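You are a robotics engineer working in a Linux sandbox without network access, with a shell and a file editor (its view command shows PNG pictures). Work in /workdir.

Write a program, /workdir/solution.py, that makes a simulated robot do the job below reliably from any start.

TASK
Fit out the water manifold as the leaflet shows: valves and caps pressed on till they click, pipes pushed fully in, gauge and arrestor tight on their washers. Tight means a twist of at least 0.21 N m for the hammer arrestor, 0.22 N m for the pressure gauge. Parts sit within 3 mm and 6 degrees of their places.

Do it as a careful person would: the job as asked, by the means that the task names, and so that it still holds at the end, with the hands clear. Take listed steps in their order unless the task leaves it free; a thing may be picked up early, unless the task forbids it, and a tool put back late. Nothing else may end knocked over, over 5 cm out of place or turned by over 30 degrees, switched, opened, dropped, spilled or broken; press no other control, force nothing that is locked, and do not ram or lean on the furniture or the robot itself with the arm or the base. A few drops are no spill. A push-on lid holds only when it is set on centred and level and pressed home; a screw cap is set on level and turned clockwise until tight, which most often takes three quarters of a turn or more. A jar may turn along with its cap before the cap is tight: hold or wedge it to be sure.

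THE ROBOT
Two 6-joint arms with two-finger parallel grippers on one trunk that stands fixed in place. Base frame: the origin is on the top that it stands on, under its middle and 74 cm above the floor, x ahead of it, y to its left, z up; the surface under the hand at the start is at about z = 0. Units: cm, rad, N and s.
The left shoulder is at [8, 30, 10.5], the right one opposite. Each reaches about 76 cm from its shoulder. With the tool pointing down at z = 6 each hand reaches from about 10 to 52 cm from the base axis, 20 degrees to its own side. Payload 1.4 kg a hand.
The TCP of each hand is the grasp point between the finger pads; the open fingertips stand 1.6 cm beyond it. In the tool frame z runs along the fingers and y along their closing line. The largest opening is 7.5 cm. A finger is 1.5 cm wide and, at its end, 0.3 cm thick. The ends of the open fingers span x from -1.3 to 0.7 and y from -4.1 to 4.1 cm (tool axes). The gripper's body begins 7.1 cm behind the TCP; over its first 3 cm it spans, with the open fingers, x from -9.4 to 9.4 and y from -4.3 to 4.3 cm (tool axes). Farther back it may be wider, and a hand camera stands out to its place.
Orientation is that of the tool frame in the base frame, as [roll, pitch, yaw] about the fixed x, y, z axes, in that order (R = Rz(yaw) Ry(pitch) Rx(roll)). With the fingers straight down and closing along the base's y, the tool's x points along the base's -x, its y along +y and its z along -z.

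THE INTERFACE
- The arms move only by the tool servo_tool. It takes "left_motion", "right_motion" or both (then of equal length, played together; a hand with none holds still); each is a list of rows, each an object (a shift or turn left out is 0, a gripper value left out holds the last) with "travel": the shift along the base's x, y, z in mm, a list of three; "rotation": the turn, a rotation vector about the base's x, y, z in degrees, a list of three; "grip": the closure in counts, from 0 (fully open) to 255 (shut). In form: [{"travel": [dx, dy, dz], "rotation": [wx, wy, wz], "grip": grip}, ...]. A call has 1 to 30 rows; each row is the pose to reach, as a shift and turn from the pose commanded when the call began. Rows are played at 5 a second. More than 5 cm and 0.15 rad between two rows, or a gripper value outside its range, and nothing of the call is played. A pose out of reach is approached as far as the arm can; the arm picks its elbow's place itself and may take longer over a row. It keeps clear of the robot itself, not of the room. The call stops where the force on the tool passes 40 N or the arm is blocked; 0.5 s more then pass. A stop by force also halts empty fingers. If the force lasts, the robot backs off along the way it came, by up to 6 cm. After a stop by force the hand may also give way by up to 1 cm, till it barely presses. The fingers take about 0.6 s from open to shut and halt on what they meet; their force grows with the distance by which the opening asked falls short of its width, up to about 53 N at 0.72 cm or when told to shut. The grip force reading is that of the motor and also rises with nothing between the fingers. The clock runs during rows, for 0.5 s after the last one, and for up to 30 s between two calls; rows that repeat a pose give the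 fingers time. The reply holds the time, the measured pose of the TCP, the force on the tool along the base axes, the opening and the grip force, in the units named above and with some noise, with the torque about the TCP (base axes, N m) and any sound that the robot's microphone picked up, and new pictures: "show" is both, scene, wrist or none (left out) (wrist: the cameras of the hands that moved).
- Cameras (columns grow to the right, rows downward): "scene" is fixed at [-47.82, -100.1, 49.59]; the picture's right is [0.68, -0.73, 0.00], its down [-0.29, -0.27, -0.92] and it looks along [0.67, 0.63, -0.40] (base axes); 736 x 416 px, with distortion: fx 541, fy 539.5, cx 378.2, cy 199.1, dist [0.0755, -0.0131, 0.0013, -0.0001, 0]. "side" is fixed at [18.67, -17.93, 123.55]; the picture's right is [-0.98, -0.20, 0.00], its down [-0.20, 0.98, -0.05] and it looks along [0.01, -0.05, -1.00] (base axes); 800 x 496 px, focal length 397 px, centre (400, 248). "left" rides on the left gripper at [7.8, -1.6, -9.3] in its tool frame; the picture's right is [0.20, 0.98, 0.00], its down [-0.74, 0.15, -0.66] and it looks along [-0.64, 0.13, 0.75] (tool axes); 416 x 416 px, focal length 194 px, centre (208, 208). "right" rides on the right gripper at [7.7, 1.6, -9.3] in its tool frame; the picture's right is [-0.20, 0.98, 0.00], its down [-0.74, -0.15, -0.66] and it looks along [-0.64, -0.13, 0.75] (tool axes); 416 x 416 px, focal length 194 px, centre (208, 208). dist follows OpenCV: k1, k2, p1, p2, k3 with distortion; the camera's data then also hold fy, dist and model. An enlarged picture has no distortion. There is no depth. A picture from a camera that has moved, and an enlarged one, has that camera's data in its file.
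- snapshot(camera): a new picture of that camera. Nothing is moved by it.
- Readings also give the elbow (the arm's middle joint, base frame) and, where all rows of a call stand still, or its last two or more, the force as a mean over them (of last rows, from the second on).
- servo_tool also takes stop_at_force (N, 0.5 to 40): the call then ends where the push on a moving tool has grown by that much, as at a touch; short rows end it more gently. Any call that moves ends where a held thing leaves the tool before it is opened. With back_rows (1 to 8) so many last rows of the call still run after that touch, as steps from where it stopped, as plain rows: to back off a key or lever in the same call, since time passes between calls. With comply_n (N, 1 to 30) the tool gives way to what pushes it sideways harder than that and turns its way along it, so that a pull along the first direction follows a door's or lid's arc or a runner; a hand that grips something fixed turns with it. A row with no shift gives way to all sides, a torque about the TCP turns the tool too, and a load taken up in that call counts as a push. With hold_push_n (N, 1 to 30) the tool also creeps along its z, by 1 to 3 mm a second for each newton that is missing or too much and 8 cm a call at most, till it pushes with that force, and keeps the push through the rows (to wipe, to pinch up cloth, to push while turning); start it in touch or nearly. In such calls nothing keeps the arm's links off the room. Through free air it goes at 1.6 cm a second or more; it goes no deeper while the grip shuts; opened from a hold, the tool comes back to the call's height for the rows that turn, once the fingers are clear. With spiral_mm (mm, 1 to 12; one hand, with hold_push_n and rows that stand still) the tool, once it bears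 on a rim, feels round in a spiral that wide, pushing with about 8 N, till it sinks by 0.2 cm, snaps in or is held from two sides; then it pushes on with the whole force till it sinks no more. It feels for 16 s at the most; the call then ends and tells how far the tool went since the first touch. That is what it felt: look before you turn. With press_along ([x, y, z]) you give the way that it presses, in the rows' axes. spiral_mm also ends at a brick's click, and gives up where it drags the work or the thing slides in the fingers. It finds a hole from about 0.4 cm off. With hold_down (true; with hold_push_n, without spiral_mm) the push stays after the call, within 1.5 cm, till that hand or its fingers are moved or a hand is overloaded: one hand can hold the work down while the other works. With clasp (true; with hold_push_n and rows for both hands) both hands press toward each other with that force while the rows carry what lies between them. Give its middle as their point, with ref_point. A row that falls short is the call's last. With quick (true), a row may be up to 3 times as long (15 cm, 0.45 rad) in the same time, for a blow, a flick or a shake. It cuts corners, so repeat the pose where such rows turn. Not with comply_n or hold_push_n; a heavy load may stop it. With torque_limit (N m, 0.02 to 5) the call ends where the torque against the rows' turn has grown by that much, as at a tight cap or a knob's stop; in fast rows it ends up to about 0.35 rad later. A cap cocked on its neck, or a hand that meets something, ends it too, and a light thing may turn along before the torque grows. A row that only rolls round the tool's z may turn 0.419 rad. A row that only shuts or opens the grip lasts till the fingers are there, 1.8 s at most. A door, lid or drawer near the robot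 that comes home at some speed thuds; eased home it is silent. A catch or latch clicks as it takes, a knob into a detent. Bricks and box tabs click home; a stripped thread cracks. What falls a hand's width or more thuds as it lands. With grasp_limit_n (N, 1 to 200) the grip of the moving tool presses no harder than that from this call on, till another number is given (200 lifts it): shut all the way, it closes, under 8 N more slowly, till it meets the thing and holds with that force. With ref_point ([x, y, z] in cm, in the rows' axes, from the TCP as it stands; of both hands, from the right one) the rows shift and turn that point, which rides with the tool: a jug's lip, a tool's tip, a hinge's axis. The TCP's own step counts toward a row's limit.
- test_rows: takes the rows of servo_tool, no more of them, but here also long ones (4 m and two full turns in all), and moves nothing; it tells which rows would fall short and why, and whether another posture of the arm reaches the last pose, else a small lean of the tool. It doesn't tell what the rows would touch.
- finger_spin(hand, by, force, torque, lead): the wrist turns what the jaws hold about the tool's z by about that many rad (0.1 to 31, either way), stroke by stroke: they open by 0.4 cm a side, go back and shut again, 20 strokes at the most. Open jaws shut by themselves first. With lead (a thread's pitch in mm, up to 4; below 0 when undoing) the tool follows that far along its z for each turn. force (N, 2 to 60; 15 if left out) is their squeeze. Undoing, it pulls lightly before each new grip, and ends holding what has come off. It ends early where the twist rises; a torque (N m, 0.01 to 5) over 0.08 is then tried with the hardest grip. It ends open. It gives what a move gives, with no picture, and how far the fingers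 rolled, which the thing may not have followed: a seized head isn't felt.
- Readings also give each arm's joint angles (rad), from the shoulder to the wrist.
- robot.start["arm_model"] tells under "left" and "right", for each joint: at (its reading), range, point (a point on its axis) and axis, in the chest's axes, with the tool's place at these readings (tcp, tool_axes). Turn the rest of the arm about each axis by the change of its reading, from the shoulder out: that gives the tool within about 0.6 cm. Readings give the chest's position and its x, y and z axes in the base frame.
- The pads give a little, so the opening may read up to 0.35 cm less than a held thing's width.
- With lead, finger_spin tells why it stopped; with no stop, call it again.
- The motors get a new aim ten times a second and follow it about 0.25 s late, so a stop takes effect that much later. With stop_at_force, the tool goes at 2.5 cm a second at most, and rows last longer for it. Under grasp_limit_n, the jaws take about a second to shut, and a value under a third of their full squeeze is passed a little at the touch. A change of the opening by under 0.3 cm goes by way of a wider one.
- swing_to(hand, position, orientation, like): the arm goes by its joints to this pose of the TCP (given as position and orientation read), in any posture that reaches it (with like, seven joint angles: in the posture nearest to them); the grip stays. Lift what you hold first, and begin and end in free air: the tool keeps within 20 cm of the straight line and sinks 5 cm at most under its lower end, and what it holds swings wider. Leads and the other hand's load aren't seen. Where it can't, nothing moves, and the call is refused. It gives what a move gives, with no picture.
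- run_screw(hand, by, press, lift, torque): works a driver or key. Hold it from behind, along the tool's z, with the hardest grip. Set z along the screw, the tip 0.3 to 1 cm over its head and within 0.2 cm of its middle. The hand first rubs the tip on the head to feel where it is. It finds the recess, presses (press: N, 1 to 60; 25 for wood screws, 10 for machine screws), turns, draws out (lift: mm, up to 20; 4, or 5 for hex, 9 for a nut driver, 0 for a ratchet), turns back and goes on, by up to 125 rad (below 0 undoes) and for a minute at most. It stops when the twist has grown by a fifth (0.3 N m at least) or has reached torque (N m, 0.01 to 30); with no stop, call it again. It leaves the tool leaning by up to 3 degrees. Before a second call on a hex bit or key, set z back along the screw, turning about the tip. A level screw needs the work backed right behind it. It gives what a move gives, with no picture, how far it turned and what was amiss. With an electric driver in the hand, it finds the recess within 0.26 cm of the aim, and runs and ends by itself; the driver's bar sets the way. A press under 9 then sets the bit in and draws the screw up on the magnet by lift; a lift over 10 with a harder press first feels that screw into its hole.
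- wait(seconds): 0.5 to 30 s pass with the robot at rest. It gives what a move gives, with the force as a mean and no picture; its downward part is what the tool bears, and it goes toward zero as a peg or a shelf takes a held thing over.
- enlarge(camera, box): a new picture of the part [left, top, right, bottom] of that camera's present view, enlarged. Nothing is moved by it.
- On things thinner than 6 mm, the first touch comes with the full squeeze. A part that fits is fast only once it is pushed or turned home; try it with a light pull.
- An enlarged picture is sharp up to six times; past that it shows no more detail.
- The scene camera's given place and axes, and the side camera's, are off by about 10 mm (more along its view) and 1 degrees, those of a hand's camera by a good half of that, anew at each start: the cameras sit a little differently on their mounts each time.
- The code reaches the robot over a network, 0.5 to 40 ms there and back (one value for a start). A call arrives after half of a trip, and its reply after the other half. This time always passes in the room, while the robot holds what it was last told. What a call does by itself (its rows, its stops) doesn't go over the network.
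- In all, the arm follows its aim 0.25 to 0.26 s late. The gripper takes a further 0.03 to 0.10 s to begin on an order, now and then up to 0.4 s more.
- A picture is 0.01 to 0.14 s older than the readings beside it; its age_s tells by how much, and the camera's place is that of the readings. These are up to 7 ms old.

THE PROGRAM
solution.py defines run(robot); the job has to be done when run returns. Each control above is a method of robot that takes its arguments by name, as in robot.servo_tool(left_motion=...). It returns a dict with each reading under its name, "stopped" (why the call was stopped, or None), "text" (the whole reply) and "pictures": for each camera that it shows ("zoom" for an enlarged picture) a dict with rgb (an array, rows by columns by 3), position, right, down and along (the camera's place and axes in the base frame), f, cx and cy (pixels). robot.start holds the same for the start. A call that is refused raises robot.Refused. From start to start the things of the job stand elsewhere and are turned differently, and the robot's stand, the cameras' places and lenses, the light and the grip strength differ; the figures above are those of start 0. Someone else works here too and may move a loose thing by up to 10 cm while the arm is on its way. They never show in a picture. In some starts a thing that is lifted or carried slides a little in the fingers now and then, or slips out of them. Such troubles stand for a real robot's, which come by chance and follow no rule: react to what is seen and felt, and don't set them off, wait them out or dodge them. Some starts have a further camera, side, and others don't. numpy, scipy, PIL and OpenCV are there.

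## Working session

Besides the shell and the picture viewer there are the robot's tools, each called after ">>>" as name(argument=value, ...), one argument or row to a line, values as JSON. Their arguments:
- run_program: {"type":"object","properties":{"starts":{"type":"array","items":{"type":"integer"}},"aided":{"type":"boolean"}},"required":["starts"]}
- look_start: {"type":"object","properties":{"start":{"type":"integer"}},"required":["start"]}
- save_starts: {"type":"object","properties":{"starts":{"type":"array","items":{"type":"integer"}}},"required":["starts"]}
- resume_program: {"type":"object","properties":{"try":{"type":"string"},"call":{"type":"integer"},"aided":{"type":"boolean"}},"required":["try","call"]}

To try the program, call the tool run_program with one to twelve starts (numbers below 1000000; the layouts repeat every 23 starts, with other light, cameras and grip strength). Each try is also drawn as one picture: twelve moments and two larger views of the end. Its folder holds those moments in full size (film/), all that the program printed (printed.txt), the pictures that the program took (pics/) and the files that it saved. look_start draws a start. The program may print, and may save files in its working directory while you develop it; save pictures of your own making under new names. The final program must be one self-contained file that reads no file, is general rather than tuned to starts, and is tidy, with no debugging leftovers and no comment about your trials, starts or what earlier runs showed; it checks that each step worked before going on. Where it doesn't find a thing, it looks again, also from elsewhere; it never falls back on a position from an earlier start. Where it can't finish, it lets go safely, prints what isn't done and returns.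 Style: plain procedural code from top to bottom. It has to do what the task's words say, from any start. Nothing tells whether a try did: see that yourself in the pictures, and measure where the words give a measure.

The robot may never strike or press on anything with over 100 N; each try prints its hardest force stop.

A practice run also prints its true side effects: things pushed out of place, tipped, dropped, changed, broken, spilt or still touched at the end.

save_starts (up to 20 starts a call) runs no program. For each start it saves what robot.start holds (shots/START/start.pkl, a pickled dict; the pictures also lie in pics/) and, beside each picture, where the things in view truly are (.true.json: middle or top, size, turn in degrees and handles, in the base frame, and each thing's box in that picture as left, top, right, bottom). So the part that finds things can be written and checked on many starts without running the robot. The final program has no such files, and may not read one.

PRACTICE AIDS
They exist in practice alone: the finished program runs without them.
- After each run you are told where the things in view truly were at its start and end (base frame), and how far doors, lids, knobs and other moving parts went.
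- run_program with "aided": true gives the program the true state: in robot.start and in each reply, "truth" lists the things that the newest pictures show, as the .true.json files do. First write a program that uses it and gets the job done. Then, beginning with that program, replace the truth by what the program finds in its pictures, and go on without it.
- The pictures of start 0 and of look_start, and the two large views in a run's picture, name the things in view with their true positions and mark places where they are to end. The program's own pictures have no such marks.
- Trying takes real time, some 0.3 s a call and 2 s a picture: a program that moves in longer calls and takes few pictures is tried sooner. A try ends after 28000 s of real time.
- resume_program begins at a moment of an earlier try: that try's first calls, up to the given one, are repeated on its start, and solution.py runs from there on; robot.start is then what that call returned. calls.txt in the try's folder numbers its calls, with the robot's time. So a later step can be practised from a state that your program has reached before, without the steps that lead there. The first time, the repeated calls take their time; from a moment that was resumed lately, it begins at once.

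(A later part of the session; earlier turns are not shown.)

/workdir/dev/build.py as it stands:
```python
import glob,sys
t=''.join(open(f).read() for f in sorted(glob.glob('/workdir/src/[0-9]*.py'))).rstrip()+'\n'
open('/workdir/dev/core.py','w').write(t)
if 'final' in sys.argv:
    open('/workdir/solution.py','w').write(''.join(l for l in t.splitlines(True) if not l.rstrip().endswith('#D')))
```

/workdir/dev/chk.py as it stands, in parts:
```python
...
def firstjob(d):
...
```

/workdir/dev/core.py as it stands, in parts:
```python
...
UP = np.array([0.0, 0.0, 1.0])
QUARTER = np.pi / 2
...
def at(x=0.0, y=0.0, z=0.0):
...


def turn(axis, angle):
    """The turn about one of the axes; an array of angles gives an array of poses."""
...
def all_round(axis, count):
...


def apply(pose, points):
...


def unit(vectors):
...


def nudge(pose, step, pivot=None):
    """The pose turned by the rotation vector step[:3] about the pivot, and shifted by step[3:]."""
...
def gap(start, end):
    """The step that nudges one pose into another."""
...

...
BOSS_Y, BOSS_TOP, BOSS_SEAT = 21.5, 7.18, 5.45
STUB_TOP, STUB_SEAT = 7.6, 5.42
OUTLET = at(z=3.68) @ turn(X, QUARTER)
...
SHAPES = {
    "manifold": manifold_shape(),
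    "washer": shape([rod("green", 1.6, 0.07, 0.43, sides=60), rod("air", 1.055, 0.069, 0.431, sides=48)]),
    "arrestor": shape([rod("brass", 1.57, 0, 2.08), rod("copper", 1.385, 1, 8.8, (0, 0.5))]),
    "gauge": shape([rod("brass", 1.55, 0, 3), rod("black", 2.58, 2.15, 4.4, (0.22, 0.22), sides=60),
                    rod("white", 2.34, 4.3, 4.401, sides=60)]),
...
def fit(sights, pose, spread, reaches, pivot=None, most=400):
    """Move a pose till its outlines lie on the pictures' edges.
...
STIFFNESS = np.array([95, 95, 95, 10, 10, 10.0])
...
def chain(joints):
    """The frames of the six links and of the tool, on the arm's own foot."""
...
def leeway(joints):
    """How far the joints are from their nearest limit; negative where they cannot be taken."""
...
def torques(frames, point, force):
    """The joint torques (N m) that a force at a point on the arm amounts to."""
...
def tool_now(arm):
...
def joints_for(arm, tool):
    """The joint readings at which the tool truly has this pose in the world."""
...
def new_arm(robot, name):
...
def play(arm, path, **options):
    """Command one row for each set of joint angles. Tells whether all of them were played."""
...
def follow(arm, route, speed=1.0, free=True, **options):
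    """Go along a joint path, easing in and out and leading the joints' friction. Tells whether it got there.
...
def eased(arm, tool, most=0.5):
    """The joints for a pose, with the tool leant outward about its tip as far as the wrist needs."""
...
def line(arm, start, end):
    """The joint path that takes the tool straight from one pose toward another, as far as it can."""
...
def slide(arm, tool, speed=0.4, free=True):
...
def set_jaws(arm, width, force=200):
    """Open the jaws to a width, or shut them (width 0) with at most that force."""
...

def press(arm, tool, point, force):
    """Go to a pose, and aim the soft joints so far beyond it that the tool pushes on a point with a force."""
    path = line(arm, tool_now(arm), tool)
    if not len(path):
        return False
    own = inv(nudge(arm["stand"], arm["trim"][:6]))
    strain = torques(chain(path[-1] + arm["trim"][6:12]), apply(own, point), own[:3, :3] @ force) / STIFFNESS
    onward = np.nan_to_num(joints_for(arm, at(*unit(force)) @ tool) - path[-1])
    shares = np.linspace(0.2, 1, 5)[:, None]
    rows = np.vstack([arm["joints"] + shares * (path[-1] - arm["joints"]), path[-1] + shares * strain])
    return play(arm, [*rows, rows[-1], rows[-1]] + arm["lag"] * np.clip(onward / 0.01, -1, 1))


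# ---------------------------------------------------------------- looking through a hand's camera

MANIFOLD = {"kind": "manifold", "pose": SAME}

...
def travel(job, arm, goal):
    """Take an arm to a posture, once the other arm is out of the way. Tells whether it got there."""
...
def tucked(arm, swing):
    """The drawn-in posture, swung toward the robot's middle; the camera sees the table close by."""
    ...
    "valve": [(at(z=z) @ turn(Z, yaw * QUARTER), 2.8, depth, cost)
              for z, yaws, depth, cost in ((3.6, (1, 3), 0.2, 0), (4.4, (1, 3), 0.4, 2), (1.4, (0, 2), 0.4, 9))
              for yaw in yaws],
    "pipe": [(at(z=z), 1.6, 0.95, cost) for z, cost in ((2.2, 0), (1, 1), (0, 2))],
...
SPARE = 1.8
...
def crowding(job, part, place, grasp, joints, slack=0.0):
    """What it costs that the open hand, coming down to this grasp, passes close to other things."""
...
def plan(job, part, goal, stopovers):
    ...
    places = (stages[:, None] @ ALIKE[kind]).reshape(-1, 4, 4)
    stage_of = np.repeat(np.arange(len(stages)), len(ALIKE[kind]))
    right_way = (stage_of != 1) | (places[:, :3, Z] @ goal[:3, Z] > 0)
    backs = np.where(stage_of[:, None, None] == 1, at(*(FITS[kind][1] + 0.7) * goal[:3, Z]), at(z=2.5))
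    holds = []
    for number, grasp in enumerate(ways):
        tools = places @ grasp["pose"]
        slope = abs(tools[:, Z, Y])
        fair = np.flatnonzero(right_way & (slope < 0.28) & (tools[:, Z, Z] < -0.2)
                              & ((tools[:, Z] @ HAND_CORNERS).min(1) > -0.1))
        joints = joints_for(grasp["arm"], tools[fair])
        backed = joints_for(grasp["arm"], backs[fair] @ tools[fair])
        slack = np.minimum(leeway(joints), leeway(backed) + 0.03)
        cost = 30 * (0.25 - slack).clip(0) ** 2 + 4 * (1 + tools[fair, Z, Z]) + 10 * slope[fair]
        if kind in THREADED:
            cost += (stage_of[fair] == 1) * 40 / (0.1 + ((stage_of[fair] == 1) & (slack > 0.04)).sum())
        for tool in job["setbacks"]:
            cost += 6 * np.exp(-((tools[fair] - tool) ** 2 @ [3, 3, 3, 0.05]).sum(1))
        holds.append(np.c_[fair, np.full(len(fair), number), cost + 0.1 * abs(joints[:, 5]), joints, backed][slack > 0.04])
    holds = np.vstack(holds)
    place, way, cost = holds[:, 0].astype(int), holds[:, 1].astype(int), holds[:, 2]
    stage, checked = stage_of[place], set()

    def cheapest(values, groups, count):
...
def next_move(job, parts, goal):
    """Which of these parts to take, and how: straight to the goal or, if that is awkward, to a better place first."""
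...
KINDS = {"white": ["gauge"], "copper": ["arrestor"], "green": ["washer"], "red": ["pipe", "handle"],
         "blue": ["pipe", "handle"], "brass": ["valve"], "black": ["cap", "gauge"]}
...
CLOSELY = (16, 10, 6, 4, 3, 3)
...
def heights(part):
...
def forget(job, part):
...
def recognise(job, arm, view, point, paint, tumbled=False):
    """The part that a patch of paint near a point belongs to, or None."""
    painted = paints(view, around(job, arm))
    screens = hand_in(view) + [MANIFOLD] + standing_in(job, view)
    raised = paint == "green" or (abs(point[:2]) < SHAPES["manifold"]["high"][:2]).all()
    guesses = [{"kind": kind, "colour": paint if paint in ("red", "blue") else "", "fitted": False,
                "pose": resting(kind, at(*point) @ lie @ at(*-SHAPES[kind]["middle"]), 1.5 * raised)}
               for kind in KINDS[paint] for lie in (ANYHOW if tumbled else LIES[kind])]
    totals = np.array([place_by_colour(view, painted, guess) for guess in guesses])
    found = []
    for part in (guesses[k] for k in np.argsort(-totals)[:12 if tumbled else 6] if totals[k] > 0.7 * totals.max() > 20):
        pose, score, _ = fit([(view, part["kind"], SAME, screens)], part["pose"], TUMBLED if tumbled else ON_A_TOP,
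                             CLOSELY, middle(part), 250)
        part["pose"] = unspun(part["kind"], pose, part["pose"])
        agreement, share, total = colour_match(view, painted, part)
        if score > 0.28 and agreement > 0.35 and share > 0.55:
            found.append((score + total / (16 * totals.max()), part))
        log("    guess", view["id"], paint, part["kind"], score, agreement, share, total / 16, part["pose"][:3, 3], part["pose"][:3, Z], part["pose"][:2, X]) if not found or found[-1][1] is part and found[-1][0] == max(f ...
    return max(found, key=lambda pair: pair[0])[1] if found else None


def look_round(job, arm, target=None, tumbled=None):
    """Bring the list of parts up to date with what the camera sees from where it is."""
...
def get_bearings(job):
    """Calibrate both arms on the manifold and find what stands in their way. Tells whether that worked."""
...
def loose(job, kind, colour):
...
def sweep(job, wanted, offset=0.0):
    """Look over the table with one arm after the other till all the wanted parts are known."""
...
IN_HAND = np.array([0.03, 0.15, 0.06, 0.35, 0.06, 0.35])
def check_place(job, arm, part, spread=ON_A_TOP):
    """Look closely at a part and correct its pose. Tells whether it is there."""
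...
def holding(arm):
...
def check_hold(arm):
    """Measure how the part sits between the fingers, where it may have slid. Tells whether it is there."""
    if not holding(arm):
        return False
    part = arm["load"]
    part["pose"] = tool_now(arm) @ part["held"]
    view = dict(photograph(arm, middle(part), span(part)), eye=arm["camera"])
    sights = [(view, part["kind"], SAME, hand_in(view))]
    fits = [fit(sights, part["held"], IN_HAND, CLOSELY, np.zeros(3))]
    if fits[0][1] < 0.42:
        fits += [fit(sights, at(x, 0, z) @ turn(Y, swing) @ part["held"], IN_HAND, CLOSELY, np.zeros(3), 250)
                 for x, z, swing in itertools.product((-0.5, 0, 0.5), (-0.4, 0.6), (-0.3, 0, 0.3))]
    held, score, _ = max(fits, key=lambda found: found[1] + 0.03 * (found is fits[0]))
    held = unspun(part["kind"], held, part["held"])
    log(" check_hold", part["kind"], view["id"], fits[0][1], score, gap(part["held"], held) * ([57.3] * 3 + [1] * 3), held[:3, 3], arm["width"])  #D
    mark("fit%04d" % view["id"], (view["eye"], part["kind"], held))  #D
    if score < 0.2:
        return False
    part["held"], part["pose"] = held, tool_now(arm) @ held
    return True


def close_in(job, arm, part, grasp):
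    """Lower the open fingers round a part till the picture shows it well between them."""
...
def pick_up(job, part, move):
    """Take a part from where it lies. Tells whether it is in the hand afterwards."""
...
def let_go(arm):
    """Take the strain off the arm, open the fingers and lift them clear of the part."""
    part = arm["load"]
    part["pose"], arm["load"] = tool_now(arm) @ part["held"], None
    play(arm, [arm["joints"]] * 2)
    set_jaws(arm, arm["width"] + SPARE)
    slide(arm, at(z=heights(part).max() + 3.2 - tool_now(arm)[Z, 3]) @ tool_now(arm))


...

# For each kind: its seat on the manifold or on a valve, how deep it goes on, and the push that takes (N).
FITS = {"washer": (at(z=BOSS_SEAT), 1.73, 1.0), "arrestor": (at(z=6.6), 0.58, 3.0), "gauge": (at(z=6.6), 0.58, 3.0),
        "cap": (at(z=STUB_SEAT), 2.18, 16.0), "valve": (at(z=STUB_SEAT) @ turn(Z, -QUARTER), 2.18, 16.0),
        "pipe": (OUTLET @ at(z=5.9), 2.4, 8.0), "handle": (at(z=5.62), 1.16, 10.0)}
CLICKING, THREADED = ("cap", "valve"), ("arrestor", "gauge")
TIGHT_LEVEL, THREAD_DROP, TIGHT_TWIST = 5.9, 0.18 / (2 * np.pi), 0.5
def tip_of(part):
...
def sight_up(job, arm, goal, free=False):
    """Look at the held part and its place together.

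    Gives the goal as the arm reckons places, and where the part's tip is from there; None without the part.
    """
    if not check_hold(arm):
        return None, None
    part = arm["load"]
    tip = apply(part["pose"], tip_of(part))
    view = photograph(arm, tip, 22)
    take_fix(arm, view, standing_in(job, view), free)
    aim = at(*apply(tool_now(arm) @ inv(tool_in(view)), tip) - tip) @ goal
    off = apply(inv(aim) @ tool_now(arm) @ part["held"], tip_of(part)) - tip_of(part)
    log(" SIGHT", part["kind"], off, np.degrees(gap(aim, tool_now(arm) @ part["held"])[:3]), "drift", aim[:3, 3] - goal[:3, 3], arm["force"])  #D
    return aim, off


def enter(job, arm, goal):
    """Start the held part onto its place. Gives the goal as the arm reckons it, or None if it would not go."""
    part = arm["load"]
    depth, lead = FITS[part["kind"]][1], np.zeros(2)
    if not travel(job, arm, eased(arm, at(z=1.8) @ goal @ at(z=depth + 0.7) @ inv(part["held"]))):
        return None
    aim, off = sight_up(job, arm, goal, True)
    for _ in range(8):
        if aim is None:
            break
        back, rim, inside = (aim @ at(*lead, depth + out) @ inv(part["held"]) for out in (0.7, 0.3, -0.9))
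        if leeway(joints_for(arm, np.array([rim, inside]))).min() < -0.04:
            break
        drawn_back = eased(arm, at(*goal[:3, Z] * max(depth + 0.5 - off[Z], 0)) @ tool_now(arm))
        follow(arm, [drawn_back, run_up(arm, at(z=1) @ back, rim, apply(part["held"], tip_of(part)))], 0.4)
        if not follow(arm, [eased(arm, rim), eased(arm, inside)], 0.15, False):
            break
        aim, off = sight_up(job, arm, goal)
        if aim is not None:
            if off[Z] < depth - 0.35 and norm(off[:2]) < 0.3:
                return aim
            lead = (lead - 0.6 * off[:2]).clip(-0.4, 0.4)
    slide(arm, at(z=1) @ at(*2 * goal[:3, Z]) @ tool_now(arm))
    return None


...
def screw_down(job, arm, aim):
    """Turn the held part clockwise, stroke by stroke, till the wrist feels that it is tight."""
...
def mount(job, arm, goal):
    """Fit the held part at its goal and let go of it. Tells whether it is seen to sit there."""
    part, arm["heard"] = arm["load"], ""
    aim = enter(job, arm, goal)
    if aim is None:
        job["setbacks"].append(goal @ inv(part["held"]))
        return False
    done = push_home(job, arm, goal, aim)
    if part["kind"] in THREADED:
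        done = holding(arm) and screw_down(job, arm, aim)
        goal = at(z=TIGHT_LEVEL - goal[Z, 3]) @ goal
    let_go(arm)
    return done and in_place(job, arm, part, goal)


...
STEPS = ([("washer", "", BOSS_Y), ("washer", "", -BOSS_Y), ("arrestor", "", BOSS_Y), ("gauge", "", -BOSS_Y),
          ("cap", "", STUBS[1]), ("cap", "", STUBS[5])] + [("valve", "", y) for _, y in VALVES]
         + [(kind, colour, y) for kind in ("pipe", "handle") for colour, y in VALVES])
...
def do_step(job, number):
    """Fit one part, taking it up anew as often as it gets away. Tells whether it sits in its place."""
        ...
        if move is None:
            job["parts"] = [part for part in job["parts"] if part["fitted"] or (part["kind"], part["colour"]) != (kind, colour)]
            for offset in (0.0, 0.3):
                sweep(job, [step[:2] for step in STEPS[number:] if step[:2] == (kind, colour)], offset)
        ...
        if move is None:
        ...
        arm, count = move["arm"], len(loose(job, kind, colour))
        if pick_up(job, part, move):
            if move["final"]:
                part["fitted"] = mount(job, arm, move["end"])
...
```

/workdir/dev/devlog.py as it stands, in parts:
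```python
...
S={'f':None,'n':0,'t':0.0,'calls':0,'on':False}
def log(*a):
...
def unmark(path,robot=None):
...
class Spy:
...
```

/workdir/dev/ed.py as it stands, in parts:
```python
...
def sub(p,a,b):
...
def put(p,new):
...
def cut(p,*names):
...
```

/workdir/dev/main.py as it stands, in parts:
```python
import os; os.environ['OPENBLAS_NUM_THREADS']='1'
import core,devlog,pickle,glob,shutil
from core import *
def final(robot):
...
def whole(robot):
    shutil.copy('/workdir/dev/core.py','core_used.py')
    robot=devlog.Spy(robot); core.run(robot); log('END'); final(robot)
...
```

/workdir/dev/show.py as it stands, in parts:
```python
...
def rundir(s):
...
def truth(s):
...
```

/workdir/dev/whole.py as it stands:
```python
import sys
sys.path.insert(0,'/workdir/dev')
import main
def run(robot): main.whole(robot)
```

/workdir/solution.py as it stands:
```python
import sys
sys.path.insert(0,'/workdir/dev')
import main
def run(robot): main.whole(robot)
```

```bash
cd /workdir && cat > /tmp/e.py <<'E'
import sys; sys.path.insert(0,'/workdir/dev')
from ed import *
sub(65,'''              for z, yaws, depth, cost in ((3.6, (1, 3), 0.2, 0), (4.4, (1, 3), 0.4, 2), (1.4, (0, 2), 0.4, 9))
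              for yaw in yaws],''','''              for z, yaws, depth, cost in ((3.6, (1, 3), 0.2, 0), (4.4, (1, 3), 0.4, 2), (1.4, (0, 2), 0.4, 9))
              for yaw in yaws] + [(at(z=6.35) @ yaw, 0.8, 0.8, np.inf) for yaw in all_round(Z, 8)],''')
sub(65,'''        fair = np.flatnonzero(right_way & (slope < 0.28) & (tools[:, Z, Z] < -0.2)''','''        fair = np.flatnonzero(right_way & (slope < (0.1 if kind == "pipe" else 0.28)) & (tools[:, Z, Z] < -0.2)''')
sub(65,'''+ 10 * slope[fair]
''','''+ 10 * slope[fair]
        cost += 4 * (grasp["width"] < 1)
''')
put(40,'''def press(arm, tool, point, force):
    """Aim the soft joints so far beyond a near pose that the tool, held there, pushes on a point with a force."""
    joints = eased(arm, tool)
    if leeway(joints) < -0.05:
        return False
    own = inv(nudge(arm["stand"], arm["trim"][:6]))
    strain = torques(chain(joints + arm["trim"][6:12]), apply(own, point), own[:3, :3] @ force) / STIFFNESS
    onward = np.nan_to_num(joints_for(arm, at(*unit(force)) @ tool) - joints)
    aim = joints + strain + arm["lag"] * np.clip(onward / 0.01, -1, 1)
    return play(arm, [*np.linspace(arm["aim"], aim, 5)[1:], aim])


def relax(arm):
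    """Take the strain off the joints."""
    play(arm, [*np.linspace(arm["aim"], arm["joints"], 4)[1:], arm["joints"]])
''')
sub(68,'''    raised = paint == "green" or (abs(point[:2]) < SHAPES["manifold"]["high"][:2]).all()
''','''    on_plate = (abs(point[:2]) < SHAPES["manifold"]["high"][:2]).all()
    levels = [1.5] if on_plate else {"green": [0, 1.5], "red": [0, 1], "blue": [0, 1]}.get(paint, [0])[:2 - bool(tumbled)]
''')
sub(68,'''1.5 * raised)}
               for kind in KINDS[paint] for lie''','''level)}
               for kind in KINDS[paint] for level in levels for lie''')
sub(68,'''        if score > 0.28 and agreement > 0.35 and share > 0.55:''','''        if score > max(0.33, 0.75 - 0.6 * share) and agreement > 0.35 and share > 0.4:''')
sub(68,"[:12 if tumbled else 6]","[:12 if tumbled else 8]")
put(78,'''def close_in(job, arm, part, grasp, short):
    """Lower the open fingers round a part, to that much short of a grasp, till the picture shows it between them."""
    lead, allowed = np.zeros(3), np.array([0.25, 0.3, 0.2 if np.ptp(heights(part)) < 2 or arm["width"] < 3 else 0.35])
    for attempt in range(4):
        tool = at(*lead + short * UP) @ part["pose"] @ grasp
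        if attempt:
            slide(arm, at(z=heights(part).max() + 2.5 - tool_now(arm)[Z, 3]) @ tool_now(arm))
        path = line(arm, at(z=max(heights(part).max() + 1.8 - tool[Z, 3], 1)) @ tool, tool)
        if not (len(path) and follow(arm, path, 0.3, False) and check_place(job, arm, part)):
            return False
        miss = gap(part["pose"] @ grasp, tool_now(arm))[3:] - short * UP
        log(" close_in", miss @ tool_now(arm)[:3, :3], arm["force"])  #D
        if (abs(miss @ tool_now(arm)[:3, :3]) < allowed * (1 + attempt / 3)).all():
            return True
        lead = (lead - 0.7 * miss).clip(-0.5, 0.5) * (norm(miss) < 1)
    return False


def take_hold(job, part, move):
    """Shut the fingers on a part where it lies. Tells whether they have it."""
    arm, grasp = move["arm"], move["pose"]
    part["pose"], tool = move["start"], move["start"] @ grasp
    above = at(z=heights(part).max() + 3.2 - tool[Z, 3])
    if not travel(job, arm, eased(arm, above @ tool)):
        return False
    set_jaws(arm, 7.5)
    look_round(job, arm, part)
    if not check_place(job, arm, part):
        forget(job, part)
        look_round(job, arm)
        return False
    joints = joints_for(arm, part["pose"] @ grasp)
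    if (norm(gap(tool, part["pose"] @ grasp) * [4, 4, 4, 1, 1, 1]) > 1.5 or leeway(joints) < -0.03
            or crowding(job, part, None, move, joints, 0.4) == np.inf):
        return False
    set_jaws(arm, move["width"] + SPARE)
    if not close_in(job, arm, part, grasp, 0.45 * (part["kind"] == "pipe")):
        slide(arm, above @ tool_now(arm))
        return False
    if part["kind"] == "pipe":
        # Narrowed fingers come down on top of the rack's ribs and so cannot pinch them.
        set_jaws(arm, move["width"] + 0.3)
        press(arm, at(z=-0.2) @ part["pose"] @ grasp, tool_now(arm)[:3, 3], -1.5 * UP)
        log(" touch", gap(part["pose"] @ grasp, tool_now(arm))[3:], arm["force"])  #D
    held = inv(tool_now(arm)) @ part["pose"]
    set_jaws(arm, 0)
    part["held"], arm["load"] = at(y=-(held @ grasp)[Y, 3]) @ held, part
    log(" shut", arm["width"])  #D
    if abs(arm["width"] + 0.1 - move["width"]) > 0.4:
        let_go(arm)
    return holding(arm)


def lift(arm):
    """Raise the part that was just gripped. Tells whether it came along; if not, it is left where it lay."""
    tool = tool_now(arm)
    if slide(arm, at(z=3.5) @ tool) and check_hold(arm):
        return True
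    if holding(arm):
        slide(arm, tool, 0.3, False)
    let_go(arm)
    return False
''')
cut(78,'pick_up')
sub(78,'''    play(arm, [arm["joints"]] * 2)
''','''    relax(arm)
''')
sub(78,'''(-0.4, 0.6), (-0.3, 0, 0.3))]
''','''(-0.4, 0.6), (-0.3, 0, 0.3))]
    if arm["width"] < 1:
        fits += [fit(sights, part["held"] @ turn(Z, spin), IN_HAND.clip(0.1), CLOSELY, np.zeros(3), 250)
                 for spin in np.linspace(-0.8, 0.8, 7)]
''')
sub(80,'''# For each kind: its seat on the manifold or on a valve, how deep it goes on, and the push that takes (N).
FITS = {"washer": (at(z=BOSS_SEAT), 1.73, 1.0), "arrestor": (at(z=6.6), 0.58, 3.0), "gauge": (at(z=6.6), 0.58, 3.0),
        "cap": (at(z=STUB_SEAT), 2.18, 16.0), "valve": (at(z=STUB_SEAT) @ turn(Z, -QUARTER), 2.18, 16.0),
        "pipe": (OUTLET @ at(z=5.9), 2.4, 8.0), "handle": (at(z=5.62), 1.16, 10.0)}''',
'''# For each kind: its seat on the manifold or on a valve, how deep it goes on, and the pushes to try (N).
FITS = {"washer": (at(z=BOSS_SEAT), 1.73, [0.5, 1]), "arrestor": (at(z=6.6), 0.58, []), "gauge": (at(z=6.6), 0.58, []),
        "cap": (at(z=STUB_SEAT), 2.18, range(8, 33, 4)), "pipe": (OUTLET @ at(z=5.95), 2.4, range(2, 17, 2)),
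        "valve": (at(z=STUB_SEAT) @ turn(Z, -QUARTER), 2.18, range(8, 33, 4)), "handle": (at(z=5.63), 1.14, range(3, 19, 3))}''')
put(80,'''def offset(arm, aim):
    """Where the held part's tip is from its place."""
    part = arm["load"]
    return apply(inv(aim) @ tool_now(arm) @ part["held"], tip_of(part)) - tip_of(part)


def push_home(job, arm, goal, aim):
    """Press the started part on, harder where it sticks. Tells whether it is seen at its depth or has clicked."""
    part = arm["load"]
    for _ in range(3):
        pushes = list(FITS[part["kind"]][2])
        while pushes and "snap" not in arm["heard"] and holding(arm):
            out = offset(arm, aim)[Z]
            ahead = aim @ at(z=max(out - 0.6, -0.2))
            if out < -0.9 or not press(arm, ahead @ inv(part["held"]), apply(ahead, tip_of(part)), -pushes[0] * goal[:3, Z]):
                break
            log("  push", pushes[0], offset(arm, aim), np.degrees(gap(aim, tool_now(arm) @ part["held"])[:3]), arm["force"])  #D
            if offset(arm, aim)[Z] > out - 0.2:
                pushes.pop(0)
        relax(arm)
        aim, off = sight_up(job, arm, goal)
        if aim is None:
            return False
        if "snap" in arm["heard"] if part["kind"] in CLICKING else off[Z] < (0.9 if part["kind"] == "washer" else 0.2):
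            return True
    return False
''')
sub(80,'''    off = apply(inv(aim) @ tool_now(arm) @ part["held"], tip_of(part)) - tip_of(part)
''','''    off = offset(arm, aim)
''')
sub(80,'''    done = push_home(job, arm, goal, aim)
    if part["kind"] in THREADED:
        done = holding(arm) and screw_down(job, arm, aim)
        goal = at(z=TIGHT_LEVEL - goal[Z, 3]) @ goal
''','''    if part["kind"] in THREADED:
        done = screw_down(job, arm, aim)
        goal = at(z=TIGHT_LEVEL - goal[Z, 3]) @ goal
    else:
        done = push_home(job, arm, goal, aim)
''')
sub(80,"off[Z] < depth - 0.35 and","off[Z] < depth - 0.28 and")
sub(90,'''        if pick_up(job, part, move):
''','''        if not (take_hold(job, part, move) and lift(arm)):
            job["setbacks"].append(move["start"] @ move["pose"])
        else:
''')
E
python /tmp/e.py; python dev/build.py
cat >> dev/main.py <<'E'
def some(robot,steps):
    shutil.copy('/workdir/dev/core.py','core_used.py'); robot=devlog.Spy(robot)
    job = {"arms": [new_arm(robot, "right"), new_arm(robot, "left")], "fixtures": [MANIFOLD], "parts": [], "setbacks": []}
    assert get_bearings(job); sweep(job, [step[:2] for step in STEPS]); bad=[]
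    for n in steps:
        if len(bad)<2 and not do_step(job,n): bad.append(n); log('FAILED',n)
    travel(job, job["arms"][0], tucked(job["arms"][0], -1.2)); log('END',bad,time.process_time()); print(bad); final(robot)
E
sed -i 's/^import core,devlog,pickle,glob,shutil/import core,devlog,pickle,glob,shutil,time/; s/log(.END.); final/log("END",time.process_time()); final/' dev/main.py
sed 's/main.whole(robot)/main.some(robot,[7,8,11,12,15,16])/' dev/whole.py > solution.py
cat > /tmp/t.py <<'E'
import sys; sys.path.insert(0,'/workdir/dev')
from show import *
import time
devlog.S['echo']=1
job,n=devlog.unmark(sorted(glob.glob(rundir(1)+'/marks/*_job.pkl'))[-1])
t=time.time(); next_move(job,loose(job,'valve',''),at(y=-9.3)@FITS['valve'][0]); print(time.time()-t)
from chk import firstjob
job=firstjob(rundir(16)); job['setbacks']=[]; job['parts']=[dict(p,fitted=False) for p in truth(16)[1]]
for p in job['parts']:
    if p['kind']=='valve': print(p['pose'][:3,3]); next_move(job,[p],at(y=-9.3)@FITS['valve'][0])
E
python /tmp/t.py | sed -E 's/ +/ /g;s/np.float64//g; s/([0-9]\.[0-9]{2})[0-9]+/\1/g'| cut -c1-220
```

```text
1.94
[ 0.72 -50.07 0. ]
[-11.27 -25.4 0. ]
plan valve 1821 4 [(inf), (7.03), (12.95), (18.95)] right [0.13 0.23 0.19 0.18] [-0.36 0.93 0.79 1.22 0.12 0.44 -0.1 0.04 2.11 0.98 -0.13 -1.7 -0.2 0.02 2.13 0.91 0.22 1.33 0.09 0.61 1.13 1.23 -0.08 -0.72]
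[-21.11 -14.25 0. ]
plan valve 29 2 [(0.54)] right [0.06 0.18] [-0.47 0.32 1.78 0.83 0.04 0.01 0.09 0.61 1.13 1.23 -0.08 -0.72]
[ 9.64 -35.55 0. ]
```

```bash
cd /workdir && cat > /tmp/e.py <<'E'
import sys; sys.path.insert(0,'/workdir/dev')
from ed import *
sub(65,'(at(z=6.35) @ yaw, 0.8, 0.8, np.inf)','(at(z=6.65) @ yaw, 0.8, 0.95, np.inf)')
sub(78,'''    if not close_in(job, arm, part, grasp, 0.45 * (part["kind"] == "pipe")):''','''    shallow = part["kind"] == "pipe" or move["width"] < 1
    if not close_in(job, arm, part, grasp, 0.45 * shallow):''')
sub(78,'''    if part["kind"] == "pipe":
        # Narrowed fingers come down on top of the rack's ribs and so cannot pinch them.''','''    if shallow:
        # Narrowed fingers come down on top of a rack's ribs or a valve's nut, and so cannot pinch them.''')
E
python /tmp/e.py; python dev/build.py; python /tmp/t.py | sed -E 's/ +/ /g;s/np.float64//g; s/([0-9]\.[0-9]{2})[0-9]+/\1/g'| cut -c1-220
```

```text
plan valve 3866 4 [(inf), (16.41), (22.45), (28.47)] right [4.94 5. 0.09 0.39] [-0.88 0.78 1.03 0.63 0.08 0.06 -1.47 -0.23 2.31 0.48 -0.42 -0.6 -1.42 0.27 1.85 1.01 0.01 0.91 -0.32 0.12 1.83 1.2 -0.01 -0.34]
2.60
[ 0.72 -50.07 0. ]
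[-11.27 -25.4 0. ]
plan valve 4428 4 [(inf), (7.03), (12.95), (18.95)] right [0.13 0.23 0.19 0.18] [-0.36 0.93 0.79 1.22 0.12 0.44 -0.1 0.04 2.11 0.98 -0.13 -1.7 -0.2 0.02 2.13 0.91 0.22 1.33 0.09 0.61 1.13 1.23 -0.08 -0.72]
[-21.11 -14.25 0. ]
plan valve 83 2 [(0.54)] right [0.06 0.18] [-0.47 0.32 1.78 0.83 0.04 0.01 0.09 0.61 1.13 1.23 -0.08 -0.72]
[ 9.64 -35.55 0. ]
plan valve 4396 15 [(inf), (21.83), (27.71), (33.71)] right [8.38 6.67 0.3 0.18] [ 0.03 1.03 0.92 0.03 0.75 0.31 1.65 -0.4 2.8 -0.38 0.83 0.36 1.32 0.19 1.92 1.03 -0.13 -1.85 0.09 0.61 1.13 1.23 -0.08 -0.72]
```

>>> run_program(
  starts=[0,2,3,4,7,20],
)

```text
start 0: the program crashed; ended at 100 s after 71 calls; force stops 0; side effects: none; picture: runs/018_start0/film.png
truly, at the start (base frame, cm): red tee handle middle [29.2, 21.0, 0.9], turned -97.0 degrees; red pipe middle [19.7, 12.0, 0.8], turned -87.0 degrees; red tee handle middle [28.5, 11.2, 0.9], turned -37.0 degrees; red pipe middle [8.3, -10.9, 0.8], turned -60.0 degrees; blue tee handle middle [41.9, -16.8, 0.9], turned -123.0 degrees; blue pipe middle [19.5, 4.5, 1.8], turned -90.0 degrees; blue tee handle middle [41.4, -30.0, 0.9], turned -10.0 degrees; blue pipe middle [19.1, -7.0, 0.8], turned -87.0 degrees; fiber washer middle [16.0, -68.4, 1.8], turned -90.0 degrees; fiber washer middle [16.0, -74.6, 1.8], turned -90.0 degrees; stop valve middle [35.2, -43.5, 3.4], turned -163.0 degrees; stop valve middle [-4.3, -66.5, 3.4], turned 164.0 degrees; stop valve middle [38.5, -51.7, 3.4], turned 56.0 degrees; stop valve middle [15.2, -83.2, 3.4], turned -80.0 degrees; blanking cap middle [27.7, -62.8, 1.4], turned -153.0 degrees; blanking cap middle [23.7, -68.7, 1.4], turned -177.0 degrees
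truly, at the end (base frame, cm): red tee handle middle [29.2, 21.0, 0.9], turned -97.0 degrees; red pipe middle [19.7, 12.0, 0.8], turned -87.0 degrees; red tee handle middle [28.5, 11.2, 0.9], turned -37.0 degrees; red pipe middle [8.3, -10.9, 0.8], turned -60.0 degrees; blue tee handle middle [41.9, -16.8, 0.9], turned -123.0 degrees; blue pipe middle [19.5, 4.5, 1.8], turned -90.0 degrees; blue tee handle middle [41.4, -30.0, 0.9], turned -10.0 degrees; blue pipe middle [19.1, -7.0, 0.8], turned -87.0 degrees; fiber washer middle [16.0, -68.4, 1.8], turned -90.0 degrees; fiber washer middle [16.0, -74.6, 1.8], turned -90.0 degrees; stop valve middle [35.2, -43.5, 3.4], turned -163.0 degrees; stop valve middle [-4.3, -66.5, 3.4], turned 164.0 degrees; stop valve middle [38.5, -51.7, 3.4], turned 56.0 degrees; stop valve middle [15.2, -83.2, 3.4], turned -80.0 degrees; blanking cap middle [27.7, -62.8, 1.4], turned -153.0 degrees; blanking cap middle [23.7, -68.7, 1.4], turned -177.0 degrees
Traceback (most recent call last):
  File "solution.py", line 4, in run
    def run(robot): main.some(robot,[7,8,11,12,15,16])
                    ~~~~~~~~~^^^^^^^^^^^^^^^^^^^^^^^^^
  File "/workdir/dev/main.py", line 26, in some
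    assert get_bearings(job); sweep(job, [step[:2] for step in STEPS]); bad=[]
           ~~~~~~~~~~~~^^^^^
AssertionError

start 2: the program crashed; ended at 356 s after 298 calls; force stops 0; side effects: none; picture: runs/018_start2/film.png
truly, at the start (base frame, cm): red tee handle middle [36.5, -3.6, 0.9], turned -74.0 degrees; red pipe middle [35.6, 7.2, 0.8], turned -68.0 degrees; red tee handle middle [47.8, -3.7, 0.9], turned -123.0 degrees; red pipe middle [24.5, 5.5, 1.8], turned -90.0 degrees; blue tee handle middle [28.4, 21.7, 0.9], turned -54.0 degrees; blue pipe middle [23.8, 11.5, 1.8], turned -90.0 degrees; blue tee handle middle [34.3, 17.6, 0.9], turned 125.0 degrees; blue pipe middle [13.3, -1.4, 0.8], turned -85.0 degrees; fiber washer middle [21.0, -63.4, 1.8], turned -90.0 degrees; fiber washer middle [21.0, -69.6, 1.8], turned -90.0 degrees; stop valve middle [36.9, -38.0, 3.4], turned 170.0 degrees; stop valve middle [9.4, -62.6, 3.4], turned -133.0 degrees; stop valve middle [23.6, -42.9, 3.4], turned 103.0 degrees; stop valve middle [37.9, -54.0, 3.4], turned -174.0 degrees; blanking cap middle [14.7, -42.2, 1.4], turned 120.0 degrees; blanking cap middle [17.4, -51.7, 1.4], turned -101.0 degrees
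truly, at the end (base frame, cm): red tee handle middle [36.5, -3.6, 0.9], turned -74.0 degrees; red pipe middle [24.0, -26.1, 9.0], turned -90.0 degrees; red tee handle middle [30.0, -26.1, 11.9], turned -90.0 degrees; red pipe middle [24.5, 5.5, 1.8], turned -90.0 degrees; blue tee handle middle [28.4, 21.7, 0.9], turned -54.0 degrees; blue pipe middle [24.0, -33.9, 9.0], turned -90.0 degrees; blue tee handle middle [34.3, 17.6, 0.9], turned 125.0 degrees; blue pipe middle [13.3, -1.4, 0.8], turned -85.0 degrees; fiber washer middle [21.0, -63.4, 1.8], turned -90.0 degrees; fiber washer middle [21.0, -69.6, 1.8], turned -90.0 degrees; stop valve middle [36.9, -38.0, 3.4], turned 170.0 degrees; stop valve middle [28.8, -33.9, 8.8], turned -90.0 degrees; stop valve middle [23.6, -42.9, 3.4], turned 103.0 degrees; stop valve middle [28.8, -26.1, 8.8], turned -90.0 degrees; blanking cap middle [14.7, -42.2, 1.4], turned 120.0 degrees; blanking cap middle [17.4, -51.7, 1.4], turned -101.0 degrees
  r = _umath_linalg.det(a, signature=signature)
Traceback (most recent call last):
  File "solution.py", line 4, in run
    def run(robot): main.some(robot,[7,8,11,12,15,16])
                    ~~~~~~~~~^^^^^^^^^^^^^^^^^^^^^^^^^
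  File "/workdir/dev/main.py", line 28, in some
    if len(bad)<2 and not do_step(job,n): bad.append(n); log('FAILED',n)
                          ~~~~~~~^^^^^^^
  File "/workdir/dev/core.py", line 1590, in do_step
    if not (take_hold(job, part, move) and lift(arm)):
            ~~~~~~~~~^^^^^^^^^^^^^^^^^
  File "/workdir/dev/core.py", line 1367, in take_hold
    if not close_in(job, arm, part, grasp, 0.45 * shallow):
           ~~~~~~~~^^^^^^^^^^^^^^^^^^^^^^^^^^^^^^^^^^^^^^^
  File "/workdir/dev/core.py", line 1295, in close_in
    if not (len(path) and follow(arm, path, 0.3, False) and check_place(job, arm, part)):
                          ~~~~~~^^^^^^^^^^^^^^^^^^^^^^^
  File "/workdir/dev/core.py", line 550, in follow
    marks = np.r_[0, np.cumsum(row_count(fine) + 1e-6)]
                               ~~~~~~~~~^^^^^^
  File "/workdir/dev/core.py", line 504, in row_count
    steps = gap(tools[:-1], tools[1:])
  File "/workdir/dev/core.py", line 62, in gap
    turned_by = Rotation.from_matrix(end[..., :3, :3] @ np.swapaxes(start[..., :3, :3], -1, -2))
  File "scipy/spatial/transform/_rotation.pyx", line 1159, in scipy.spatial.transform._rotation.Rotation.from_matrix
numpy.linalg.LinAlgError: SVD did not converge

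start 3: the program ran to its end; ended at 710 s after 594 calls; force stops 0; side effects: none; picture: runs/018_start3/film.png
truly, at the start (base frame, cm): red tee handle middle [37.7, -14.8, 0.9], turned 174.0 degrees; red pipe middle [32.5, 18.3, 0.8], turned -92.0 degrees; red tee handle middle [50.1, -30.1, 0.9], turned 39.0 degrees; red pipe middle [24.5, 5.5, 1.8], turned -90.0 degrees; blue tee handle middle [16.2, -20.1, 0.9], turned -95.0 degrees; blue pipe middle [35.1, 4.1, 0.8], turned -91.0 degrees; blue tee handle middle [22.9, -23.3, 0.9], turned -157.0 degrees; blue pipe middle [25.7, -3.0, 0.8], turned 102.0 degrees; fiber washer middle [21.0, -63.6, 1.8], turned -93.0 degrees; fiber washer middle [20.7, -69.5, 1.8], turned -93.0 degrees; stop valve middle [31.5, -60.8, 3.4], turned 168.0 degrees; stop valve middle [22.0, -46.2, 3.4], turned 122.0 degrees; stop valve middle [14.8, -64.4, 3.4], turned 30.0 degrees; stop valve middle [37.9, -71.5, 3.4], turned -138.0 degrees; blanking cap middle [37.4, -36.1, 1.4], turned -149.0 degrees; blanking cap middle [49.6, -59.6, 1.4], turned -123.0 degrees
truly, at the end (base frame, cm): red tee handle middle [37.7, -14.8, 0.9], turned 174.0 degrees; red pipe middle [32.5, 18.3, 0.8], turned -92.0 degrees; red tee handle middle [30.0, -26.1, 11.9], turned 90.0 degrees; red pipe middle [24.0, -26.1, 9.0], turned -91.0 degrees; blue tee handle middle [32.4, 8.8, 0.9], turned -45.0 degrees; blue pipe middle [24.0, -33.9, 9.0], turned -90.0 degrees; blue tee handle middle [22.9, -23.3, 0.9], turned -157.0 degrees; blue pipe middle [25.7, -3.0, 0.8], turned 102.0 degrees; fiber washer middle [21.0, -63.6, 1.8], turned -93.0 degrees; fiber washer middle [20.7, -69.5, 1.8], turned -93.0 degrees; stop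 valve middle [28.8, -26.1, 8.8], turned -90.0 degrees; stop valve middle [28.8, -33.9, 8.8], turned -90.0 degrees; stop valve middle [14.8, -64.4, 3.4], turned 30.0 degrees; stop valve middle [37.9, -71.5, 3.4], turned -138.0 degrees; blanking cap middle [37.4, -36.1, 1.4], turned -149.0 degrees; blanking cap middle [49.6, -59.6, 1.4], turned -123.0 degrees
[16]

start 4: the program ran to its end; ended at 517 s after 493 calls; force stops 0; side effects: none; picture: runs/018_start4/film.png
truly, at the start (base frame, cm): red tee handle middle [33.3, 23.2, 0.9], turned 168.0 degrees; red pipe middle [11.7, 10.8, 0.8], turned -84.0 degrees; red tee handle middle [40.2, -24.4, 0.9], turned 71.0 degrees; red pipe middle [12.9, 5.0, 0.8], turned -82.0 degrees; blue tee handle middle [16.0, -13.3, 0.9], turned -77.0 degrees; blue pipe middle [34.4, 10.9, 0.8], turned -109.0 degrees; blue tee handle middle [6.0, -14.5, 0.9], turned 95.0 degrees; blue pipe middle [19.3, -5.1, 0.8], turned -102.0 degrees; fiber washer middle [21.0, -63.4, 1.8], turned -90.0 degrees; fiber washer middle [21.0, -69.6, 1.8], turned -90.0 degrees; stop valve middle [54.9, -61.3, 3.4], turned -147.0 degrees; stop valve middle [3.1, -62.7, 3.4], turned 136.0 degrees; stop valve middle [23.4, -42.2, 3.4], turned 48.0 degrees; stop valve middle [38.3, -77.7, 3.4], turned 42.0 degrees; blanking cap middle [18.7, -24.9, 1.4], turned -82.0 degrees; blanking cap middle [0.5, -47.8, 1.4], turned -81.0 degrees
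truly, at the end (base frame, cm): red tee handle middle [33.3, 23.2, 0.9], turned 168.0 degrees; red pipe middle [23.9, -26.1, 9.0], turned -90.0 degrees; red tee handle middle [30.0, -26.1, 11.9], turned -90.0 degrees; red pipe middle [12.9, 5.0, 0.8], turned -82.0 degrees; blue tee handle middle [30.0, -33.9, 11.9], turned 90.0 degrees; blue pipe middle [23.9, -33.9, 9.0], turned -91.0 degrees; blue tee handle middle [6.0, -14.5, 0.9], turned 95.0 degrees; blue pipe middle [17.0, -3.1, 0.8], turned -105.0 degrees; fiber washer middle [21.0, -63.4, 1.8], turned -90.0 degrees; fiber washer middle [21.0, -69.6, 1.8], turned -90.0 degrees; stop valve middle [54.9, -61.3, 3.4], turned -147.0 degrees; stop valve middle [28.8, -26.1, 8.8], turned -90.0 degrees; stop valve middle [28.8, -33.9, 8.8], turned -90.0 degrees; stop valve middle [38.3, -77.7, 3.4], turned 42.0 degrees; blanking cap middle [18.7, -24.9, 1.4], turned -82.0 degrees; blanking cap middle [0.5, -47.8, 1.4], turned -81.0 degrees
[]

start 7: the program ran to its end; ended at 474 s after 415 calls; force stops 0; side effects: none; picture: runs/018_start7/film.png
truly, at the start (base frame, cm): red tee handle middle [44.8, 12.5, 0.9], turned 125.0 degrees; red pipe middle [12.7, 11.0, 0.8], turned -94.0 degrees; red tee handle middle [11.4, 16.6, 0.9], turned 64.0 degrees; red pipe middle [12.4, -7.5, 0.8], turned -56.0 degrees; blue tee handle middle [41.5, 21.4, 0.9], turned -24.0 degrees; blue pipe middle [24.5, 9.5, 1.8], turned -90.0 degrees; blue tee handle middle [47.3, 6.1, 0.9], turned -172.0 degrees; blue pipe middle [14.1, 1.6, 0.8], turned -66.0 degrees; fiber washer middle [20.9, -63.7, 1.8], turned -95.0 degrees; fiber washer middle [20.9, -69.7, 1.8], turned -87.0 degrees; stop valve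 middle [49.3, -73.9, 3.4], turned 104.0 degrees; stop valve middle [43.6, -44.9, 3.4], turned 83.0 degrees; stop valve middle [37.1, -70.9, 3.4], turned -116.0 degrees; stop valve middle [32.8, -56.5, 3.4], turned 174.0 degrees; blanking cap middle [20.5, -17.2, 1.4], turned -164.0 degrees; blanking cap middle [39.5, -49.9, 1.4], turned 150.0 degrees
truly, at the end (base frame, cm): red tee handle middle [30.0, -26.1, 11.9], turned -90.0 degrees; red pipe middle [12.7, 11.0, 0.8], turned -94.0 degrees; red tee handle middle [11.4, 16.6, 0.9], turned 64.0 degrees; red pipe middle [24.0, -26.1, 9.0], turned -91.0 degrees; blue tee handle middle [41.5, 21.4, 0.9], turned -24.0 degrees; blue pipe middle [24.0, -33.9, 9.0], turned -90.0 degrees; blue tee handle middle [30.0, -33.9, 11.9], turned 90.0 degrees; blue pipe middle [14.1, 1.6, 0.8], turned -66.0 degrees; fiber washer middle [20.9, -63.7, 1.8], turned -95.0 degrees; fiber washer middle [20.9, -69.7, 1.8], turned -87.0 degrees; stop valve middle [49.3, -73.9, 3.4], turned 104.0 degrees; stop valve middle [43.6, -44.9, 3.4], turned 83.0 degrees; stop valve middle [28.8, -33.9, 8.8], turned -90.0 degrees; stop valve middle [28.8, -26.1, 8.8], turned -90.0 degrees; blanking cap middle [20.5, -17.2, 1.4], turned -164.0 degrees; blanking cap middle [39.5, -49.9, 1.4], turned 150.0 degrees
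[]

start 20: the program ran to its end; ended at 446 s after 380 calls; force stops 0; side effects: none; picture: runs/018_start20/film.png
truly, at the start (base frame, cm): red tee handle middle [35.6, 33.8, 0.9], turned -17.0 degrees; red pipe middle [24.9, 48.0, 0.8], turned -118.0 degrees; red tee handle middle [46.0, 32.4, 0.9], turned 53.0 degrees; red pipe middle [24.5, 35.5, 1.8], turned -90.0 degrees; blue tee handle middle [16.1, 24.3, 0.9], turned 32.0 degrees; blue pipe middle [24.5, 39.5, 1.8], turned -90.0 degrees; blue tee handle middle [41.4, 41.1, 0.9], turned -109.0 degrees; blue pipe middle [33.7, 27.1, 0.8], turned -103.0 degrees; fiber washer middle [21.0, -33.4, 1.8], turned -90.0 degrees; fiber washer middle [21.0, -39.6, 1.8], turned -90.0 degrees; stop valve middle [38.7, -7.2, 3.4], turned -145.0 degrees; stop valve middle [34.7, -28.7, 3.4], turned 13.0 degrees; stop valve middle [31.5, -45.5, 3.4], turned 42.0 degrees; stop valve middle [40.8, -24.2, 3.4], turned 154.0 degrees; blanking cap middle [45.2, 8.6, 1.4], turned 63.0 degrees; blanking cap middle [39.6, -37.1, 1.4], turned 122.0 degrees
truly, at the end (base frame, cm): red tee handle middle [30.0, 3.9, 11.9], turned -90.0 degrees; red pipe middle [24.0, 3.9, 9.0], turned -90.0 degrees; red tee handle middle [46.0, 32.4, 0.9], turned 53.0 degrees; red pipe middle [8.0, 9.0, 0.8], turned -165.0 degrees; blue tee handle middle [16.1, 24.3, 0.9], turned 32.0 degrees; blue pipe middle [24.0, -3.9, 9.0], turned -90.0 degrees; blue tee handle middle [30.0, -3.9, 11.9], turned 90.0 degrees; blue pipe middle [33.7, 27.1, 0.8], turned -103.0 degrees; fiber washer middle [21.0, -33.4, 1.8], turned -90.0 degrees; fiber washer middle [21.0, -39.6, 1.8], turned -90.0 degrees; stop valve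 middle [28.8, 3.9, 8.8], turned -90.0 degrees; stop valve middle [28.8, -3.9, 8.8], turned -90.0 degrees; stop valve middle [31.5, -45.5, 3.4], turned 42.0 degrees; stop valve middle [40.8, -24.2, 3.4], turned 154.0 degrees; blanking cap middle [45.2, 8.6, 1.4], turned 63.0 degrees; blanking cap middle [39.6, -37.1, 1.4], turned 122.0 degrees
[]
```

```bash
cd /workdir; cat > dev/sm.py <<'E'
import sys,re; sys.path.insert(0,'/workdir/dev')
import glob
# one line per run: events per step. P plan, c close_in, h shut, s SIGHT, p push, ! snap, k stroke, t twist, f found, g gone, X stop, T thud, I in place
for a in sys.argv[1:]:
  for d in (sorted(glob.glob('/workdir/runs/%s_start*'%a)) if len(a)==3 and a[0]=='0' else sorted(glob.glob('/workdir/runs/'+(a if '_' in a else '*_start'+a)))[-1:]):
    o=''; on=False
    for l in open(d+'/log.txt'):
        w=l.split()
        if len(w)<3 or not w[0].isdigit(): continue
        k=w[2]
        if k=='STEP': o+=' [%s@%s]'%(w[3],w[0]); on=True
        elif k=='>>': o+='!' if 'snap' in l else 'T' if 'thud' in l else 'x' if 'torque grew' in l else '{%s}'%' '.join(w[4:])[:70]
        elif k in('END','FAILED','ERROR'): o+=' '+' '.join(w[1:])
        elif on: o+={'close_in':'c','shut':'h','SIGHT':'s','push':'p','stroke':'k','twist':'t','found':'f','gone':'g','IN':'I','DOWN':'D','ASIDE':'A','LOST':'L'}.get(k,'')
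    o=re.sub(r'([a-z])\1{2,}(?![^{]*})',lambda m:'%s%d'%(m.group(1),len(m.group(0))),o)
    print(d.split('/')[-1],o)
E
python dev/sm.py 018; dev/lg 0 0 99 "guess|travel" | grep -v follow | tail -32 | cut -c1-110
```

```text
018_start0 
018_start2  [7@120]cchssp!psI [8@149]chssp!psI [11@176]cchssp10sI [12@216]c3hssp10sI [15@260]chssp8sI [16@292]
018_start20  [7@141]chss!psI [8@167]chss!psI [11@196]ch{left hand out of reach, approached as far as the arm can: row 24 (row } [11@219]cchssp15sI [12@264]fchssp10sI [15@302]chssp7sI [16@333]cchssp6sI 445.9 END [] 47.546
018_start3  [7@138]chssp!psI [8@166]chssp!psI [11@193]cchssp10sI [12@235]chssp11sI [15@274]cchssp7sI [16@308]ch [16@327]ch [16@346]cch [16@369]ch [16@388]ch [16@409]ch [16@427]ch [16@448]ch [16@467]ch [16@487]ch [16@506]cch [16@529]ch [16@547]ch [16@568]ch 703.9 FAILED 16 710.3 END [16] 85.357
018_start4  [7@174]chssp!psI [8@208]ch [8@232]cchssp!psI [11@272]cchssp9sI [12@311]cchs9 [12@373]chs3p9{stopped in row 5 (right hand): the arm was blocked; the commanded pose}sI [15@414]c3hssp7sI [16@452]chssp7sI 516.5 END [] 58.304
018_start7  [7@128]chss!psI [8@155]cchssp!psI [11@184]cchssp9sI [12@223]cchssp10sI [15@264]chs9 [15@322]f [15@332]chssp7sI [16@370]cchs3p7sI 473.4 END [] 43.999
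 8 8.6 fingers 0.518 [0.01 0.01 0.01 0.6 -0.67 -0.5]
 16 17.4 fingers 0.601 [-0.01 -0.01 -0.02 -0.6 0.26 0.65]
 33 38.8 fix 10 400 0.47 [0.01 0.07 0.03 -0.03 -0.01 0.03]
 33 38.8 calibrate right 1 [0.08 0.08 0.08]
 33 38.8 fix 11 400 0.52 [-0.01 0. -0.05 0.01 -0.01 -0.01]
 33 38.8 calibrate right 2 [0.62 0.88 0.88]
 33 38.8 fix 12 400 0.51 [-0.06 0.06 -0.02 0.01 0.01 -0.]
 33 38.8 calibrate right 3 [0.65 0.79 1.21]
 33 38.8 fix 13 400 0.45 [-0. 0.04 0. 0.02 0. -0.01]
 33 38.8 calibrate right 4 [0.52 0.73 1.26]
 50 61.9 fix 16 400 0.43 [-0.05 -0. 0. -0. -0.02 0.03]
 50 61.9 calibrate left 1 [0.14 0.14 0.14]
 50 61.9 leaflet 0.638 [23.33 -0.42] -4.917
 65 89.2 fix 28 400 0.52 [0.02 0.06 0.04 0. -0.01 -0.]
 65 89.2 calibrate right 5 [0.63 0.69 1.46]
 67 91.7 fix 29 400 0.51 [0.06 0.18 0.08 0.01 -0. 0.02]
 67 91.7 calibrate right 6 [0.55 1.02 1.5]
 69 94.6 fix 30 400 0.45 [-0.01 -0. -0. -0. 0.01 -0.]
 69 94.6 calibrate right 7 [0.53 0.99 1.68]
 71 100.4 fix 31 400 0.5 [-0.02 0.09 0.01 -0. -0.01 0.01]
 71 100.4 calibrate right 8 [0.55 1.29 1.88]
```

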